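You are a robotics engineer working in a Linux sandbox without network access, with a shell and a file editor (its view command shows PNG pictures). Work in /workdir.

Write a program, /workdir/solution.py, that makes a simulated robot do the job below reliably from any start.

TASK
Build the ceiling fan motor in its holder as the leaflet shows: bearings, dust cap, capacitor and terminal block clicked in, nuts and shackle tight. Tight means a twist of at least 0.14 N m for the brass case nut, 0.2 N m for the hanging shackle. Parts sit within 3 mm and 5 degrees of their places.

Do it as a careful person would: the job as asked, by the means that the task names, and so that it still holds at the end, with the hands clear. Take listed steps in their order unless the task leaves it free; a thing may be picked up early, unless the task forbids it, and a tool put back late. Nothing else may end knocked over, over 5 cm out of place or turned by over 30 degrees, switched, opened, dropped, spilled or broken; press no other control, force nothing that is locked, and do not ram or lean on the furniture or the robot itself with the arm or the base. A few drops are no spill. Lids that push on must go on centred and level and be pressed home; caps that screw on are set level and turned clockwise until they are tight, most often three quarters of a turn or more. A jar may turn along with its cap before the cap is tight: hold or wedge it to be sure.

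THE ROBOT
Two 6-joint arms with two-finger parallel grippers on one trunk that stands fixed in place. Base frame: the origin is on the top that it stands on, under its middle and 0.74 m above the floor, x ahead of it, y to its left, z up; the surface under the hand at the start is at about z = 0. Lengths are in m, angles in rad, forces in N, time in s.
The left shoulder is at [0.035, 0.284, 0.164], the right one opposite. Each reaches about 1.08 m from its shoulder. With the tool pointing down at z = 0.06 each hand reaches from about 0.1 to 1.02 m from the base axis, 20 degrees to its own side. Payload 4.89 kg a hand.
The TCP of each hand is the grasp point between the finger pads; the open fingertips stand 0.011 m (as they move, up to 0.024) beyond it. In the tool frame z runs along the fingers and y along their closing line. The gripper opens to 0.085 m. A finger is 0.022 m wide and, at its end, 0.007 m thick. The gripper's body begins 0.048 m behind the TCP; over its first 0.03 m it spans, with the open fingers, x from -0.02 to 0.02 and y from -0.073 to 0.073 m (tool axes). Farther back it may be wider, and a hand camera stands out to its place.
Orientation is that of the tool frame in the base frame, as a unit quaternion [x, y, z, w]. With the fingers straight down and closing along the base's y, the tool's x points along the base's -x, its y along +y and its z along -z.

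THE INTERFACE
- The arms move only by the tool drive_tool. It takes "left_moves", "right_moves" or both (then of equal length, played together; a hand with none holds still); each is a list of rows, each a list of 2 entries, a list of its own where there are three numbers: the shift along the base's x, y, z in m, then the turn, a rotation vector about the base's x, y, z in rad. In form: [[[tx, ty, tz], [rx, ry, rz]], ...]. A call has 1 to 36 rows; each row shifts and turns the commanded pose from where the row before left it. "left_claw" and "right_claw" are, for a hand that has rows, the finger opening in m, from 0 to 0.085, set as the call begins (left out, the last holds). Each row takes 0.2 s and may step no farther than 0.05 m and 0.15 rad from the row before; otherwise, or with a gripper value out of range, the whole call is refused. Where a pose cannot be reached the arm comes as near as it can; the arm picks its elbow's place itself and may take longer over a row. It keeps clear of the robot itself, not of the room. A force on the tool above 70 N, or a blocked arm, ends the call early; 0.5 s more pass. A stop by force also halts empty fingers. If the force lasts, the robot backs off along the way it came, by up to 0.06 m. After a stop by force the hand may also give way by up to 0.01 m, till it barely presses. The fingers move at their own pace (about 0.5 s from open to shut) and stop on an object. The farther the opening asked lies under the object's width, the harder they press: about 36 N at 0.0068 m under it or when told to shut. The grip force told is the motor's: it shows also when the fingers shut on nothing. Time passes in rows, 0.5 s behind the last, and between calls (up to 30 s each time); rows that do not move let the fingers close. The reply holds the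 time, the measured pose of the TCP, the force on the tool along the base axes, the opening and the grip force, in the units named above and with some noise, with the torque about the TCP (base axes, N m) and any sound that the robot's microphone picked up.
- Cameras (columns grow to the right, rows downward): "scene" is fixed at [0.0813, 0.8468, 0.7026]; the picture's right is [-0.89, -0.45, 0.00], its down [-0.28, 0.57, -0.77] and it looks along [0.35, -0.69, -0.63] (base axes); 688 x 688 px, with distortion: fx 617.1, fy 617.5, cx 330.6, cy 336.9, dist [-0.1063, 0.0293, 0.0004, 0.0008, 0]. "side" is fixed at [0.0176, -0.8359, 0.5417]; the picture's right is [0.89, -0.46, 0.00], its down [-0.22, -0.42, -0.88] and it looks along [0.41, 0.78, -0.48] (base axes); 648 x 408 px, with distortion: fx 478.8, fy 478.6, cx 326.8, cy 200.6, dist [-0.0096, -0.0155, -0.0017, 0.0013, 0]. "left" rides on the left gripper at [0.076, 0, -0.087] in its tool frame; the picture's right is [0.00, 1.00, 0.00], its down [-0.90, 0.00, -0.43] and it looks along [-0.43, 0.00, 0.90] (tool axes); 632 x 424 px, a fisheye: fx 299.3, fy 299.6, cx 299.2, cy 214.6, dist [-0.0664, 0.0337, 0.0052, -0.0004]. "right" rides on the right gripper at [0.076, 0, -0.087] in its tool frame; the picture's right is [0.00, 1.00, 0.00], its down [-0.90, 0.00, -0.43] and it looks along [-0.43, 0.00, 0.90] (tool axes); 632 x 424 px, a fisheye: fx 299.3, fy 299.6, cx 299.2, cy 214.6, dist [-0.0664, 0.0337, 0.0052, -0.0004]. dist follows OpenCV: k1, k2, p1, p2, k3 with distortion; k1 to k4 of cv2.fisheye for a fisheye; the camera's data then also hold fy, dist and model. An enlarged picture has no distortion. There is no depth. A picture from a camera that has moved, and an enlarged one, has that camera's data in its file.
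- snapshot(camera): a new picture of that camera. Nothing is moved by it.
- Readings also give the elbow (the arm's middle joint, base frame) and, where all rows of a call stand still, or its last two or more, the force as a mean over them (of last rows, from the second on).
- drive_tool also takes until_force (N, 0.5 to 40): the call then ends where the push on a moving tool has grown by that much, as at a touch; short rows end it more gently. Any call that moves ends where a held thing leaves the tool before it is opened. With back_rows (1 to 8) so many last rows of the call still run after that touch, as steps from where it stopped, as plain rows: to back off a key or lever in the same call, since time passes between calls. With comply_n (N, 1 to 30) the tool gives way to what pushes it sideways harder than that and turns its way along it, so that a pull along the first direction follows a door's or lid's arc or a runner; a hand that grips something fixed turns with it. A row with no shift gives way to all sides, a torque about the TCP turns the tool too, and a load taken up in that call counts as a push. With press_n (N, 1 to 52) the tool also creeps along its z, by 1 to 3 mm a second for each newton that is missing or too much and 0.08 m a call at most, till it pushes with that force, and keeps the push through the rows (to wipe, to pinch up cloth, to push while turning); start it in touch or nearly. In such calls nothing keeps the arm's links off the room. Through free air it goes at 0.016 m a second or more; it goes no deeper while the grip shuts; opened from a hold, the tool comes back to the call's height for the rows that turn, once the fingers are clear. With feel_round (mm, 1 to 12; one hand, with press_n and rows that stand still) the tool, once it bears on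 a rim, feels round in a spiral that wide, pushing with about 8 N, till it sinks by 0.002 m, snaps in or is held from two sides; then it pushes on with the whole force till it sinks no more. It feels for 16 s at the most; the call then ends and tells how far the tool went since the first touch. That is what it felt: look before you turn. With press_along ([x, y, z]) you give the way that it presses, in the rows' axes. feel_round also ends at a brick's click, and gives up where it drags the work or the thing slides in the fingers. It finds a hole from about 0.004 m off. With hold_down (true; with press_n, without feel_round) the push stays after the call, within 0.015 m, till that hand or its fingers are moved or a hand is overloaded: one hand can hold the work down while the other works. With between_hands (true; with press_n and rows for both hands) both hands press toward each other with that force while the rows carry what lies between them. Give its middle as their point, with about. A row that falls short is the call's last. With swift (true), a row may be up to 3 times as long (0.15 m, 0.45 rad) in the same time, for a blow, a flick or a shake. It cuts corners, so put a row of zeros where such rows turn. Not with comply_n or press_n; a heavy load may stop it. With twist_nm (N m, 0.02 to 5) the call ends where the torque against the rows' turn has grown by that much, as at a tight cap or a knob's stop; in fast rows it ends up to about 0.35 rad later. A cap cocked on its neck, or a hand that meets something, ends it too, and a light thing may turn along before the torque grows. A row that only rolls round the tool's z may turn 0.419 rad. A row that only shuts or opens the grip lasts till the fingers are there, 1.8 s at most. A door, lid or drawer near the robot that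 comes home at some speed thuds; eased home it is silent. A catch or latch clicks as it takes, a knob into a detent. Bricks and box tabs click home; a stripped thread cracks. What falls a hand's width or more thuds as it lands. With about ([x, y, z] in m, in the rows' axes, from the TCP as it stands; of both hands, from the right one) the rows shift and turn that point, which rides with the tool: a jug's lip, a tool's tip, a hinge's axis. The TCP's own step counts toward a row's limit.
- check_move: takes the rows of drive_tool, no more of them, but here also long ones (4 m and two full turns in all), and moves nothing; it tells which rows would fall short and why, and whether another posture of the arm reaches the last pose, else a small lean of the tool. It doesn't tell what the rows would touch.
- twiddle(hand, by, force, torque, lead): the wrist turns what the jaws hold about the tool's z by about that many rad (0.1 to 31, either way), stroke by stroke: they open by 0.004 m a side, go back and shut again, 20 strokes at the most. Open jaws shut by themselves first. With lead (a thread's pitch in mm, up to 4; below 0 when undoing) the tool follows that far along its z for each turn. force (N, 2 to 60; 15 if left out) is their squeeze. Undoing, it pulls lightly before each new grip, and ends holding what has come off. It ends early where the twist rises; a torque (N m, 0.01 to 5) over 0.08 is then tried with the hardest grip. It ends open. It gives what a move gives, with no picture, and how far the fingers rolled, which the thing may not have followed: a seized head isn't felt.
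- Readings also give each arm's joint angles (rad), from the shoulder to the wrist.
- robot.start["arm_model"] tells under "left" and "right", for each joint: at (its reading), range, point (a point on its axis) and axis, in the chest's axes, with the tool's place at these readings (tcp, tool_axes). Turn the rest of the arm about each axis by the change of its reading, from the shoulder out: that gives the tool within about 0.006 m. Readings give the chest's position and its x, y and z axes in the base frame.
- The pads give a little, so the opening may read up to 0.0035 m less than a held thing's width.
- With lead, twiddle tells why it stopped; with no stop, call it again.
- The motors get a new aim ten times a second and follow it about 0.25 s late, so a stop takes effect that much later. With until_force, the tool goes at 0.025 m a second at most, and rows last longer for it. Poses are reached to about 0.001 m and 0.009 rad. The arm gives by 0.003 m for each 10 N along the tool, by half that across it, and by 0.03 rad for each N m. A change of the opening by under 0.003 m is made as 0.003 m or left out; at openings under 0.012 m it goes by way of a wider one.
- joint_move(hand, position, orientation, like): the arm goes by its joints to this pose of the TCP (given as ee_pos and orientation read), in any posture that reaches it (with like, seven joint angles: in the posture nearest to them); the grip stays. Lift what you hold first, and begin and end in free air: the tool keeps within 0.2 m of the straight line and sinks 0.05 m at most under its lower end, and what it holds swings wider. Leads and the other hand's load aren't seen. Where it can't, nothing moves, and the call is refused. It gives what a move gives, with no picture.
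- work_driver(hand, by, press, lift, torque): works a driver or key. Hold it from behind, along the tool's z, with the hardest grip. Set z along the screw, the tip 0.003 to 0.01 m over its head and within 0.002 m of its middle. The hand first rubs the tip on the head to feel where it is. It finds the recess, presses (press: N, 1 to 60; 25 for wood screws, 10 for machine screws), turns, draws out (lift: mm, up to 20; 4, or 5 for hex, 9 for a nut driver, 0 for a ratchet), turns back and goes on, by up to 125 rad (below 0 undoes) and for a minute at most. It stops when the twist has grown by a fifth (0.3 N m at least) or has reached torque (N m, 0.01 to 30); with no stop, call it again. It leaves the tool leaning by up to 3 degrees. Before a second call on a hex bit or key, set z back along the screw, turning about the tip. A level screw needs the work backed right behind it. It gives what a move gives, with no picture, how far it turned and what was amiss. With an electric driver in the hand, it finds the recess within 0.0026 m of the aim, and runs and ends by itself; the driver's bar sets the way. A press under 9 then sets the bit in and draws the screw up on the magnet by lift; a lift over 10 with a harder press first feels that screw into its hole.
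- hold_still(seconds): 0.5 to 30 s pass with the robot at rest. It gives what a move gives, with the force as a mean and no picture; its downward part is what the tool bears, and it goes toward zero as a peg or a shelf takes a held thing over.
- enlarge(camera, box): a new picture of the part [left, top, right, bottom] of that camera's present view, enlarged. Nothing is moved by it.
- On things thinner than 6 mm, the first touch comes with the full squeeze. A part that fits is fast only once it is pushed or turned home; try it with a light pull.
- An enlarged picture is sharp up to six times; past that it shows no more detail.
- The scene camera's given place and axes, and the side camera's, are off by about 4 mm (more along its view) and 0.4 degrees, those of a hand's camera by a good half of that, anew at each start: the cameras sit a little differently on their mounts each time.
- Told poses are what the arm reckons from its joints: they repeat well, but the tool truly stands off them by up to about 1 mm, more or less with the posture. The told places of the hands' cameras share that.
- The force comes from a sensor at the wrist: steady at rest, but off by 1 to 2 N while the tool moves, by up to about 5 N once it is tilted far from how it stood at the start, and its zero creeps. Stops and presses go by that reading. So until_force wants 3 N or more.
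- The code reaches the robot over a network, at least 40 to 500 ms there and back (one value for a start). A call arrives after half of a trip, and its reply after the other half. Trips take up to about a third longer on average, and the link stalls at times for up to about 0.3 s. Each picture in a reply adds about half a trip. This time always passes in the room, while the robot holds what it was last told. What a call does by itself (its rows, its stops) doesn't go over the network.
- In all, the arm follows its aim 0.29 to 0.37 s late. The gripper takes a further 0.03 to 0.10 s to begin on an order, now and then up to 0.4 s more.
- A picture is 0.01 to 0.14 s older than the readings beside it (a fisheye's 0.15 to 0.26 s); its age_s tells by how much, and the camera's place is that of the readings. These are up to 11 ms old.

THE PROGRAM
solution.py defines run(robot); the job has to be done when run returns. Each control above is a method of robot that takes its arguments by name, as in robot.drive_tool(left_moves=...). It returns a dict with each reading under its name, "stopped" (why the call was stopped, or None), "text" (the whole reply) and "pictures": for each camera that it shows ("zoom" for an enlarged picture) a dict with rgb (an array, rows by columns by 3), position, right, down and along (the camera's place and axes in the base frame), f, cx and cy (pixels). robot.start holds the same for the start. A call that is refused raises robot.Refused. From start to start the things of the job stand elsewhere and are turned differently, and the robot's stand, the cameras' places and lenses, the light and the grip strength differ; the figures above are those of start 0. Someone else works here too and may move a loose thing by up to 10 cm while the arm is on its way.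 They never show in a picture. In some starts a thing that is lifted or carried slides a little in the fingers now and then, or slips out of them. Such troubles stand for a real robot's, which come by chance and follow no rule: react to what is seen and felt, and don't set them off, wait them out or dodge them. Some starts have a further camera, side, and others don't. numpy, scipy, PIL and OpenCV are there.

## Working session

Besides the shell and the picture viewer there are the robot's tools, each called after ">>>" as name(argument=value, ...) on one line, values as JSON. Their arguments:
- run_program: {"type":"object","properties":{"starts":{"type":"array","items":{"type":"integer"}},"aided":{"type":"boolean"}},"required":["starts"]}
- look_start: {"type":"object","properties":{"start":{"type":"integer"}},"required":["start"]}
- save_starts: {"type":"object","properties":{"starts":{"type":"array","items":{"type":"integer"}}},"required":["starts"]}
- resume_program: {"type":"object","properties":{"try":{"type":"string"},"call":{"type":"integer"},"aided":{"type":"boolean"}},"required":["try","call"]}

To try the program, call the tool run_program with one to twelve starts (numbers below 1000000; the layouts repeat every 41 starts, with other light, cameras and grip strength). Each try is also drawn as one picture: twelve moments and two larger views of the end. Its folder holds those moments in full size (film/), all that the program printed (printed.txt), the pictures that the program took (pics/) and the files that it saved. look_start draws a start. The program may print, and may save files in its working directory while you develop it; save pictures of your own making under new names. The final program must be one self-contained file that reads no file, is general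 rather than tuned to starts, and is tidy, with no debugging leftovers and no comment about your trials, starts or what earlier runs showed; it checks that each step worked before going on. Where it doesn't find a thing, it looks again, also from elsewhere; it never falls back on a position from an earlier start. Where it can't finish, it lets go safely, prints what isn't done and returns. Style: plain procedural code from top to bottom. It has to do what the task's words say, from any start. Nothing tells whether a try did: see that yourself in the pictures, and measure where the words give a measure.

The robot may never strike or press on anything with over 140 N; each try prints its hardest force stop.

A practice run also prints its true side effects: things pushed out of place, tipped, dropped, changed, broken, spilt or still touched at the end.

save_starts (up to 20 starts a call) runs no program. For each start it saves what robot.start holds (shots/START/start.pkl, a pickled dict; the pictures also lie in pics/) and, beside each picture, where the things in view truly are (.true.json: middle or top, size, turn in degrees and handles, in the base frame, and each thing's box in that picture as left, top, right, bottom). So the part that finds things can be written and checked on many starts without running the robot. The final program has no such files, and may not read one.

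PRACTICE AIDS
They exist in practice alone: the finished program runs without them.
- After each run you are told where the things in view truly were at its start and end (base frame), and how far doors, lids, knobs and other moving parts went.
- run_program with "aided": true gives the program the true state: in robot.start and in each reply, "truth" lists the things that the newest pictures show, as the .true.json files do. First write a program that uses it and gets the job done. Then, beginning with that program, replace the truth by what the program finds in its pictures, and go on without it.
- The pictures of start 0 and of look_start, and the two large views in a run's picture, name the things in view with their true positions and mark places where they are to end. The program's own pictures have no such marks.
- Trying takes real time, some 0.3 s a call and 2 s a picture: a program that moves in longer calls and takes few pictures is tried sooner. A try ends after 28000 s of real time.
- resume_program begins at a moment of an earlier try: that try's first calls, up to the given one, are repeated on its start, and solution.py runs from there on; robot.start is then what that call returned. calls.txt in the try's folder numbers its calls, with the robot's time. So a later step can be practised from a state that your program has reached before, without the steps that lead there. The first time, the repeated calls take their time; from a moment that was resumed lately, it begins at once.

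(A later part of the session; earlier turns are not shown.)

```bash
cd /workdir && wc -l src/*.py && ls runs | tail -20
```

```text
   190 src/10_arm.py
   157 src/20_shapes.py
   228 src/30_sight.py
   206 src/35_find.py
   363 src/40_move.py
   322 src/50_look.py
   230 src/60_grip.py
   170 src/70_handle.py
   427 src/80_fit.py
   214 src/90_job.py
  2507 total
050_start12
050_start2
050_start3
050_start4
050_start5
050_start6
050_start7
050_start8
051_start41
051_start42
051_start43
051_start44
051_start45
051_start46
051_start47
051_start48
051_start49
051_start50
051_start51
051_start53
```

```bash
cd /workdir && cat src/90_job.py
```

```text
# ---------------------------------------------------------------- the job

PARTS = ['red bearing', 'rotor ring', 'stator', 'spacer', 'cover', 'washer', 'washer', 'washer', 'nut', 'nut', 'nut',
         'blue bearing', 'dust cap', 'carrier plate', 'terminal block', 'capacitor', 'sleeve', 'canopy', 'shackle']


def plan_fit(thing, target):
    """A plan to take the part from where it lies straight onto its target; None if there is none."""
    kind = thing['kind']
    goals = [seat(kind, target, FITS[kind][4], yaw) for yaw in yaws_for(kind)]

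    def goals_for(hand, grip, around):
        if kind in THREADS:
            return [(3 / (0.1 + sum(window(hand, goal @ grip['G'], grip['width'], around))), goal) for goal in goals[::2]]
        return [(0, goal) for goal in goals]

    return plan_grip(thing, goals_for, True)


def neighbours(thing, gap):
    """The loose parts within this gap of the thing, the nearest first."""
    tree = cKDTree(cloud_of(thing))
    gaps = [(tree.query(cloud_of(other))[0].min(), other) for other in W['things'] if other.get('loose') and other is not thing]
    return [other for distance, other in sorted(gaps, key=lambda item: item[0]) if distance < gap]


def burdens(thing):
    """The loose parts that lie or lean on the thing."""
    tree, top = cKDTree(cloud_of(thing)[:, :2]), middle_of(thing)[2]
    return [other for other in neighbours(thing, 0.006) if cloud_of(other)[:, 2].min() > top - 0.004
            and tree.query(middle_of(other)[:2])[0] < 0.012
            or 0.2 < abs(other['T'][2, 2]) < 0.98 and cloud_of(other)[:, 2].max() > cloud_of(thing)[:, 2].max()]


def move_away(thing):
    """Sets a part down where it is free. Tells whether there was a way to."""
    plan = plan_perch(thing) if thing['kind'] == 'washer' else plan_move(thing)
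    if plan:
        log('move', thing['kind'], [plan[k] for k in ('hand', 'park', 'lean')], round(plan['cost'], 2), mm(plan['goal'][:3, 3]))
        W['misses'].append(plan['T'] @ plan['G'])
        pick_up(thing, plan)
        set_down(plan['hand'], plan['goal'])
        W['misses'].pop()
    return plan is not None


def bring(kind):
    """Puts the next part of this kind in its place, after clearing it and standing it up if need be. Gives the part."""
    for _ in range(6):
        thing, target = locate(kind), target_for(kind)
        thing['chosen'] = 2
        log('located', kind, DEV['n'] - 1, round(thing['score'], 2), mm(middle_of(thing)), deg(tilt_of(thing['T'])))
        if any(confirmed(other, other['kind']) and any(other is burden for burden in burdens(thing)) and move_away(other)
               for other in neighbours(thing, 0.006)):
            continue
        plan = plan_fit(thing, target)
        if plan:
            break
        if tilt_of(thing['T']) < 0.1:
            W['awkward'].append(middle_of(thing))
        if not move_away(thing) and not any(other['kind'] != 'washer' and confirmed(other, other['kind']) and move_away(other)
                                            for other in neighbours(thing, 0.05)):
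            thing['chosen'] = -2
            raise Trouble(f'the fingers have no room at the {kind}')
    else:
        raise Trouble(f'the {kind} cannot be stood up')
    hand, yaw = plan['hand'], heading((inverse(target['T']) @ plan['goal'])[:3, 0])
    log('plan', [plan[k] for k in ('hand', 'park', 'lean')], round(plan['cost'], 2), deg(yaw))
    W['misses'].append(plan['T'] @ plan['G'])
    make_way(hand, plan['park'])
    take_aim(hand, seat(kind, target, FITS[kind][1], yaw) @ plan['G'], target)
    pick_up(thing, plan)
    W['heard'] = False
    thing.update(home=seat(kind, target, FITS[kind][5], yaw), hold=seat(kind, target, FITS[kind][4], yaw) @ plan['G'],
                 plan=plan, fast=False)
    insert(hand, kind, target, yaw)
    W['misses'].pop()
    checkpoint(kind.split()[0] + '_in')
    return thing


def come_back(thing):
    """Takes the open hand back to where it let go of the part."""
    hand, T = thing['plan']['hand'], thing['hold']
    make_way(hand, thing['plan']['park'])
    travel(hand, lookouts(hand, T)[1], claw=thing['wide'])
    if thing['kind'] == 'nut' and lower(hand, T, 6) > 0.002:
        raise Trouble('the fingers met something at the nut')


def fit_part(kind):
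    """Fits the next part of this kind. If one is in its place already from an attempt before, goes on with that."""
    thing = next((thing for thing in known(kind) if thing.get('loose') and 'home' in thing), None)
    state = 'gone'
    if thing:
        thing['T'] = thing['home']
        state = verdict(thing, close_ups(thing, form_of(thing)['size'] + 0.012))
        log('second look', state)
    if state != 'home' or not thing['fast']:
        if state != 'gone' and kind in (*THREADS, *CLICKS):
            come_back(thing)
        else:
            if thing:
                del thing['home']
            thing = bring(kind)
        make_fast(thing['plan']['hand'], thing)
        if step_back(thing['plan']['hand'], thing) != 'home':
            raise Trouble(f'the {kind} does not sit in its place')
    thing['loose'] = False


def back_off(hand):
    """Lifts the hand, with what it holds, straight up till it is clear of things. Tells whether it was held back."""
    boxes, around, held = hand_boxes(opening(hand)), scene(hand), W['held'].get(hand)
    W['aim'][hand], load = tool(hand), load_of(hand)
    for height in np.arange(0, 0.2, 0.01):
        T = shifted(W['aim'][hand], height * UP)
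        if room_at(T, boxes, around, load) > 0.015 or arm_room(hand, T, boxes, around) is None:
            break
    heavy = held and held['kind'] in ('rotor ring', 'stator')
    return bool(height and (rise(hand, 0.003) or glide(hand, T, 0.004, until_force=25 if heavy else 10)))


def put_back(hand):
    """Sets what the hand holds down where it came from, or else lets it go on whatever is below."""
    thing = W['held'][hand]
    try:
        thing['grip'] = thing['taken']
        place = landing(hand, thing['T'])
        set_down(hand, thing['T'] if place is None else place)
    except Missing:
        raise
    except Trouble:
        lower(hand, shifted(tool(hand), -0.25 * UP), 5, 0.004)
        let_go(hand)
        back_off(hand)


def recover():
    """After a step that went wrong: frees the hands, puts back what they still hold and looks for what they dropped."""
    for hand in HANDS:
        thing = W['held'].get(hand)
        try:
            if thing:
                holding(hand)
            if back_off(hand) and thing:
                holding(hand)
                let_go(hand)
                back_off(hand)
            elif thing:
                thing.pop('home', None)
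                put_back(hand)
        except Missing:
            spot = (tool(hand) @ W['held'].pop(hand)['grip'])[:3, 3]
            set_fingers(hand, thing['wide'])
            back_off(hand)
            if 'home' not in thing or norm((spot - thing['home'][:3, 3])[:2]) > 0.02:
                look_near(thing, spot)


def persist(tries, step, *arguments):
    """Does a step, and does it anew if it goes wrong."""
    for _ in range(tries):
        try:
            return step(*arguments)
        except Trouble as trouble:
            reason = str(trouble)
            log('TROUBLE', trouble)
            recover()
            checkpoint('recovered')
    raise Lost(reason)


def survey():
    find_holder()
    add_found(PARTS, survey_pictures())


def survey_again():
    """Finds all loose parts anew."""
    pics = survey_pictures()
    W['things'] = [thing for thing in W['things'] if not thing.get('loose') or 'home' in thing]
    add_found([kind for index, kind in enumerate(PARTS) if len(known(kind)) <= PARTS[:index].count(kind)], pics)


def unfitted():
    return [kind for index, kind in enumerate(PARTS) if len(fitted(kind)) <= PARTS[:index].count(kind)]


def withdraw():
    for hand in HANDS:
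        make_way(hand, 0)


def run(robot):
    begin(robot)
    try:
        persist(3, survey)
        for kind in PARTS:
            try:
                persist(4, fit_part, kind)
            except Lost:
                persist(2, survey_again)
                persist(4, fit_part, kind)
    except (Lost, Trouble) as reason:
        print(f"Stopped, because {reason}. Not fitted: {', '.join(unfitted())}.")
    else:
        print('The motor is built.')
    try:
        persist(2, withdraw)
    except (Lost, Trouble) as reason:
        print(f'The hands are not parked, because {reason}.')
```

```bash
cd /workdir && cat src/50_look.py
```

```text
# ---------------------------------------------------------------- looking round

SEARCH_ORDER = [['cover'], ['canopy'], ['stator'], ['rotor ring'], ['carrier plate'],
                ['blue bearing', 'red bearing', 'dust cap'], ['washer'],
                ['capacitor', 'shackle', 'terminal block', 'sleeve', 'spacer', 'nut']]
KEYED = ('cover', 'carrier plate', 'terminal block', 'shackle')
PIECE_OF = {'shaft': ('stator',), 'stud': ('case',), 'stud in washer': ('case', 'washer')}
REVERSIBLE = ('red bearing', 'blue bearing', 'spacer', 'sleeve', 'washer')


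def begin(robot):
    W.clear()
    W.update(robot=robot, reading=robot.start, shapes=build_shapes(), things=[], held={}, bench={}, aim={}, lens={},
             pictured={}, misread={}, mount={}, offset={}, parked={}, last_seen=np.zeros(3), heard=False,
             misses=[], awkward=[], perches=[], layers={}, taken=0, surroundings=np.array([[2., 0, 0]]), wall=0.64)
    for hand in HANDS:
        W['misread'][hand], W['mount'][hand], W['offset'][hand], W['parked'][hand] = [], np.eye(4), np.zeros(3), None
        W['lens'][hand] = (robot.start if hand in robot.start['pictures'] else call('snapshot', camera=hand))['pictures'][hand]
        note_camera(hand, W['lens'][hand])


def measure_bench(hand, pics):
    tone = np.vstack([tones(pic['rgb'][::4, ::4]).reshape(-1, 3) for pic in pics])
    W['bench'][hand] = np.median(tone[(tone[:, 1] > 0.1) & (tone[:, 2] > 0.1)], 0)
    W['layers'].clear()


def from_above(hand, x, y):
    """A wide picture of the bench round this place, in a list that is empty if the hand cannot get there."""
    leans = (0.35, 0.55, 0.15) if x < 0.33 else (0., 0.2, 0.4)
    poses = [view_pose(downward(np.pi + yaw, lean), np.array([x - 0.07 * (lean == 0), y, z]), 0, 0)
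             for z in (0.41, 0.37) for yaw in (0, 0.5, -0.5) for lean in leans]
    return [photo(hand, (x, y, 0), 0.2)] if first_free(hand, poses) else []


def spot_case(hand):
    """Finds the case roughly."""
    for x, y in ((0.36, -0.03), (0.42, 0.1), (0.42, -0.15)):
        for pic in from_above(hand, x, y):
            measure_bench(hand, [pic])
            W.pop('case', None)
            for thing in find(['case'], [pic], []):
                if thing['score'] > 0.45:
                    return dict(thing, T=frame(thing['T'][:3, 3] * (1, 1, 0), rot(heading(thing['T'][:3, 0]) * UP)))
    raise Trouble('the case is nowhere to be seen')


def find_holder():
    """Finds the case in its holder, and measures on it the cameras' mounts and how the two arms' readings differ."""
    cases = {}
    for hand in HANDS:
        if W['aim'][hand][0, 3] > 0.5:
            glide(hand, shifted(W['aim'][hand], (0.5 - W['aim'][hand][0, 3], 0, 0.02)), 0.03)
    for hand in HANDS:
        make_way(hand, 1)
        W['case'] = spot_case(hand)
        W['surroundings'], W['wall'] = surroundings(), W['case']['T'][0, 3] + WALL
        middle, pics = W['case']['T'][:3, 3] + 0.03 * UP, []
        for height, yaw in ((0.21, 0), (0.1, 0), (0.1, 2.2), (0.1, -2.2), (0.21, -1.6), (0.21, 1.6)):
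            if first_free(hand, [frame(middle + height * UP, downward(np.pi + yaw * share)) for share in (1, 0.8, 0.6, 0.4)]):
                pics.append(photo(hand, middle, 0.092))
        if len(pics) < 4:
            raise Trouble(f'the {hand} hand cannot get round the case')
        cases[hand] = measure_mount(hand, pics)
    middle = np.mean([T[:3, 3] for T in cases.values()], 0) * [1, 1, 0]
    for hand in HANDS:
        W['offset'][hand] = W['offset'][hand] + middle - cases[hand][:3, 3]
        W['aim'][hand] = shifted(W['aim'][hand], middle - cases[hand][:3, 3])
    W['case']['T'] = frame(middle, rot(np.mean([heading(T[:3, 0]) for T in cases.values()]) * UP))
    W['things'] = [W['case'], dict(kind='holder', T=W['case']['T'])]


def survey_places(shift=0.):
    """Each hand's places for pictures from above that together show the whole bench."""
    x, y, _ = W['case']['T'][:3, 3]
    return [(hand, ahead + shift, y + columns[i] + shift * MIRROR[hand][1])
            for hand, columns in (('left', (0.05, 0.3)), ('right', (-0.17, -0.4)))
            for ahead, i in ((0.22, 0), (x + 0.15, 0), (x + 0.2, 1), (0.27, 1))]


def survey_pictures():
    pics = []
    for hand in HANDS[::-1]:
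        make_way(hand, 1)
        taken = [pic for place in survey_places() if place[0] == hand for pic in from_above(*place)]
        measure_bench(hand, taken)
        pics += taken
    return pics


def note_stand(stator):
    """Notes the wooden stand that a stator hides beneath it."""
    W['things'] = [thing for thing in W['things'] if thing['kind'] != 'stand']
    W['things'].append(dict(kind='stand', T=frame(stator['T'][:3, 3] * (1, 1, 0))))


def add_found(wanted, pics):
    """Looks for the wanted kinds in the pictures and notes them as loose parts."""
    for group in SEARCH_ORDER:
        if group == ['washer'] and not known('tray'):
            washers = find(['washer'] * 2, pics, W['things'])
            W['things'] += find(['tray'], pics, W['things'] + washers) + find(['stand'], pics, W['things'])
            if known('stator') and not known('stand'):
                note_stand(known('stator')[0])
        W['things'] += [dict(thing, loose=True) for thing in find([kind for kind in wanted if kind in group], pics, W['things'])]


def known(kind):
    return [thing for thing in W['things'] if thing['kind'] == kind]


def forget(thing):
    W['things'] = [other for other in W['things'] if other is not thing]


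def screened(pic, thing):
    """The picture, with the other things that hide some of this one noted as its screens."""
    points, screens = thinned(cloud_of(thing), 60), pic['screens'][:1]
    for other in W['things']:
        near = norm(middle_of(other) - middle_of(thing)) < form_of(other)['size'] + form_of(thing)['size'] + 0.06
        if near and other is not thing and other['kind'] not in PIECE_OF.get(thing['kind'], ()):
            faces = moved(other['T'], form_of(other)['faces'])
            if hidden(pic['eye'], points + 0.001 * UP, faces).mean() > 0.03:
                screens = screens + [faces]
    return dict(pic, screens=screens)


def unobstructed(eye, thing):
    """The share of the thing that no other thing hides from there."""
    points, share = thinned(cloud_of(thing), 30) + 0.002 * UP, 1.
    line = np.linspace(middle_of(thing), eye, 12)
    for other in W['things']:
        if other is not thing and norm(line - middle_of(other)).min() < form_of(other)['size'] + form_of(thing)['size']:
            share -= hidden(moved(inverse(other['T']), eye), moved(inverse(other['T']), points), form_of(other)['faces']).mean()
    return share


def hand_costs(point):
    """How far it goes against the grain to use each hand at this point."""
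    return {hand: 3 * max(0., point[1] * MIRROR[hand][1] + 0.03) + 0.15 * (W['parked'][hand] is not None) for hand in HANDS}


def close_ups(thing, size):
    """Two pictures of the thing from near by, from directions that differ."""
    point, boxes, costs = middle_of(thing), hand_boxes(0.085), hand_costs(middle_of(thing))
    options = []
    for side, park, yaw in product(HANDS, range(len(PARKS)), np.arange(12) * np.pi / 6):
        away = abs(rotvec(downward(yaw) @ tool(side)[:3, :3].T)[2])
        away += 8 * abs(thing['T'][:3, 2] @ level(yaw + np.pi / 2)) ** 2 * (thing['kind'] == 'capacitor')
        cost = costs[side] + 0.3 * (W['parked'][OTHER[side]] != park) + 0.1 * away
        for lean, far in product((0, 0.3, 0.55, 0.8), (0, 0.07, 0.14)):
            slants = (lean * 0.6 - 0.08, lean * 0.3 + 0.5)
            options += [(cost + lean + 12 * far + extra, side, park, yaw, lean, far, np.add(slants, shift))
                        for extra, shift in ((0, (0, 0)), (0.7, (0.3, 0.2)), (0.7, (0, -0.2)))]
    arounds = {(side, park): scene(side, park=park) for side in HANDS for park in range(len(PARKS))}
    best = (np.inf,)
    for cost, side, park, yaw, lean, far, slants in sorted(options, key=lambda option: option[0]):
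        if cost > best[0]:
            break
        poses = [view_pose(downward(yaw, lean), point, 0.185 + 0.8 * size + far, slant) for slant in slants]
        around = arounds[side, park]
        if all(arm_room(side, T, boxes, around) is not None and room_at(T, boxes, around) > 0.02 for T in poses):
            cost += 2 * sum(1 - unobstructed(moved(T, CAMERA_AT), thing) for T in poses)
            best = min(best, (cost, side, park, poses), key=lambda item: item[0])
    if best[0] == np.inf:
        raise Trouble(f"no view of the {thing['kind']}")
    _, side, park, poses = best
    make_way(side, park)
    pics = []
    for T in poses:
        travel(side, T, claw=0.085)
        pics.append(photo(side, point, size))
    return pics


def leaning_axes(kind):
    """All ways a part may lie or lean, some 15 degrees apart."""
    tips = [np.zeros(3)] + [level(a * 2 * np.pi / n) * angle for angle, n in ((0.27, 6), (0.55, 12), (0.8, 12)) for a in range(n)]
    kept, round_part = [], kind not in ('shackle', 'terminal block')
    for tip in tips if round_part else tips[:7]:
        for way, period, _ in KINDS[kind][3][:None if round_part else 1]:
            for R in rest_axes(way, period):
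                R = rot(tip) @ R
                nearest = max((abs(R[:, 2] @ K[:, 2]) if kind in REVERSIBLE else R[:, 2] @ K[:, 2] for K in kept), default=0)
                if not round_part or nearest < 0.975:
                    kept.append(R)
    return kept


def best_pose(kind, axes, middle, pics, reach, tries):
    """The best match in the pictures of a part with one of these axes, round the middle: (score, pose)."""
    form = W['shapes'][kind]
    poses = [frame(middle - R @ form['middle'], R) for R in axes]
    best = (-1, None)
    for _, T in search(form, poses, pics, reach, 0.8 * MM, np.arange(-14, 15, 2) * MM)[:tries]:
        T = search(form, [T], pics, 2 * MM, 0.5 * MM, np.arange(-3, 4) * MM)[0][1]
        T = fit(form, T, pics, (2, 2, 2, 6, 6, 6), reaches=(1.5, 1, 0.7, 0.5, 0.35, 0.25))
        best = max(best, (match(form, T, pics), T), key=lambda item: item[0])
    return best


def lay_flat(thing, pics):
    """Puts a part that was measured as lying nearly flat on something exactly so."""
    form, T = form_of(thing), thing['T']
    ups = [rot(way)[2] * sign for way, _, _ in KINDS[thing['kind']][3] for sign in (1, -1)]
    if thing['kind'] not in KEYED and len(ups) > 2:
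        ups.append(unit(T[2, :3] * (1, 1, 0)))
    up = max(ups, key=lambda up: up @ T[2, :3])
    if up @ T[2, :3] > np.cos(0.07):
        T = turned(T, swing(T[:3, :3] @ up, UP), middle_of(thing))
        low = (form['cloud'] @ up).min() + T[2, 3]
        others = [other for other in W['things'] if other is not thing]
        drop = min((z - low for z in supports(middle_of(thing), others)), key=abs)
        T = shifted(T, drop * UP * (abs(drop) < 0.0025))
        thing['T'] = fit(form, T, pics, (1, 1, 0.02, 0.02, 0.02, 2), reaches=(0.7, 0.5, 0.35, 0.25))


def turned_to_marks(marks, T, pics, span):
    """The pose turned about its own axis, by up to span degrees, to where the pictures show its holes or studs."""
    form = W['shapes'][marks]
    poses = [T @ frame(R=rot(angle * UP)) for angle in np.radians(np.arange(-span, span + 0.1, 0.5))]
    T = max(poses, key=lambda T: sum(match_map(form, T, pic, shrink_for(pic, T, 0.7 * MM), 0)[0, 0] for pic in pics))
    return fit(form, T, pics, (0.01, 0.01, 0.01, 0.01, 0.01, 1), T[:3, :3], reaches=(0.7, 0.5, 0.35))


def red_end_first(T, pics):
    """The capacitor's pose, or that pose end for end, whichever has its red end where the pictures show it."""
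    form = W['shapes']['capacitor']

    def merit(T):
        redness = 0
        for pic in pics:
            uv, paint, area = painted(form, T, pic, 2000)
            red = paint == list(PAINTS).index('copper')
            if red.any():
                redness += slide_sum(layer(pic, 1, 'copper'), uv[red], area[red, None], 1, 0)[0, 0] - 0.5 * area[red].sum()
        return match(form, T, pics) + redness / (20 * MM) ** 2

    return max((T, fit(form, T @ frame(38 * MM * UP, rot(ON_HEAD)), pics, (1, 1, 1, 2, 2, 2))), key=merit)


def inspect(thing):
    """Measures a loose part's pose, and its kind, from near by. Tells whether it was there."""
    kind, middle, small = thing['kind'], middle_of(thing), form_of(thing)['size'] < 0.04
    pics = close_ups(thing, form_of(thing)['size'] + 0.016)
    pics = [screened(pic, thing) if small else pic for pic in pics]
    axes = [rot([0, 0, yaw]) @ thing['T'][:3, :3] for yaw in (0, -0.15, 0.15)]
    score, T = best_pose(kind, axes, middle, pics, 0.01, 2)
    if score < 0.72 and small:
        for other in ('nut', 'spacer') if kind in ('nut', 'spacer') else (kind,):
            rival = best_pose(other, leaning_axes(other), middle, pics, 0.012, 6)
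            if rival[0] > score + 0.02:
                (score, T), kind = rival, other
    if score < (0.62 if kind == 'washer' else 0.42):
        return False
    if kind != thing['kind']:
        doubles = [other for other in W['things'] if other.get('loose') and other['kind'] == kind and not other.get('sure')]
        if doubles:
            min(doubles, key=lambda other: other['score'])['kind'] = thing['kind']
    thing.update(kind=kind, T=red_end_first(T, pics) if kind == 'capacitor' else T, score=score, sure=True)
    lay_flat(thing, pics)
    if kind == 'cover':
        thing['T'] = turned_to_marks('holes', thing['T'], pics, 60)
    if kind == 'stator' and ON_STAND / 2 < thing['T'][2, 3] < 2 * ON_STAND and tilt_of(thing['T']) < 0.1:
        note_stand(thing)
    for tray in known('tray') if kind == 'washer' else ():
        across, _, height = moved(inverse(tray['T']), middle_of(thing)) / MM - (RAIL, 0, 0)
        if abs(across) < 8 and 18 < height < 24:
            tray['T'] = tray['T'] @ frame((across * MM, 0, 0))
            W['perches'].append(middle_of(thing) - 0.001 * UP)
    return True


def look_near(thing, spot):
    """Forgets where a part was that has dropped or been moved, and looks for it round the spot."""
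    forget(thing)
    W['last_seen'], hand = spot, min(HANDS, key=hand_costs(spot).get)
    make_way(hand, 1)
    pics = from_above(hand, max(spot[0], 0.22), spot[1])
    for found in find([thing['kind']], pics, W['things']) if pics else ():
        log('found near', found['kind'], round(found['score'], 2), mm(middle_of(found)))
        W['things'] += [dict(found, loose=True, chosen=1)] * (found['score'] > 0.42)


def confirmed(thing, kind):
    """Inspects a part, and looks for it if it is not there. Tells whether it is there and of this kind."""
    if not inspect(thing):
        look_near(thing, middle_of(thing))
        return False
    return thing['kind'] == kind


def locate(kind):
    """A loose part of this kind, measured from near by. If none is where it was, the bench is searched again."""
    for _ in range(4):
        loose = [thing for thing in known(kind) if thing.get('loose')]
        if loose:
            thing = max(loose, key=lambda thing: thing['score'] + (thing['T'][2, 2] > 0.95) + thing.get('chosen', 0))
            if confirmed(thing, kind):
                return thing
    phantoms, near = [], W['last_seen']
    for shift in (0, 0.06):
        pics = []
        places = sorted(survey_places(shift), key=lambda place: norm(near[:2] - place[1:]))
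        for hand, x, y in places:
            make_way(hand, 1)
            pics += from_above(hand, x, y)
            last = (hand, x, y) == places[-1]
            for _ in range(3 if last else 1):
                for thing in find([kind], pics if last else pics[-1:], W['things'] + phantoms):
                    log('found again', kind, round(thing['score'], 2), mm(middle_of(thing)))
                    if last or thing['score'] > 0.5:
                        phantoms.append(dict(thing))
                        W['things'].append(thing)
                        thing['loose'] = True
                        if not inspect(thing):
                            forget(thing)
                        elif thing['kind'] == kind:
                            return thing
    raise Lost(f'the {kind} cannot be found')
```

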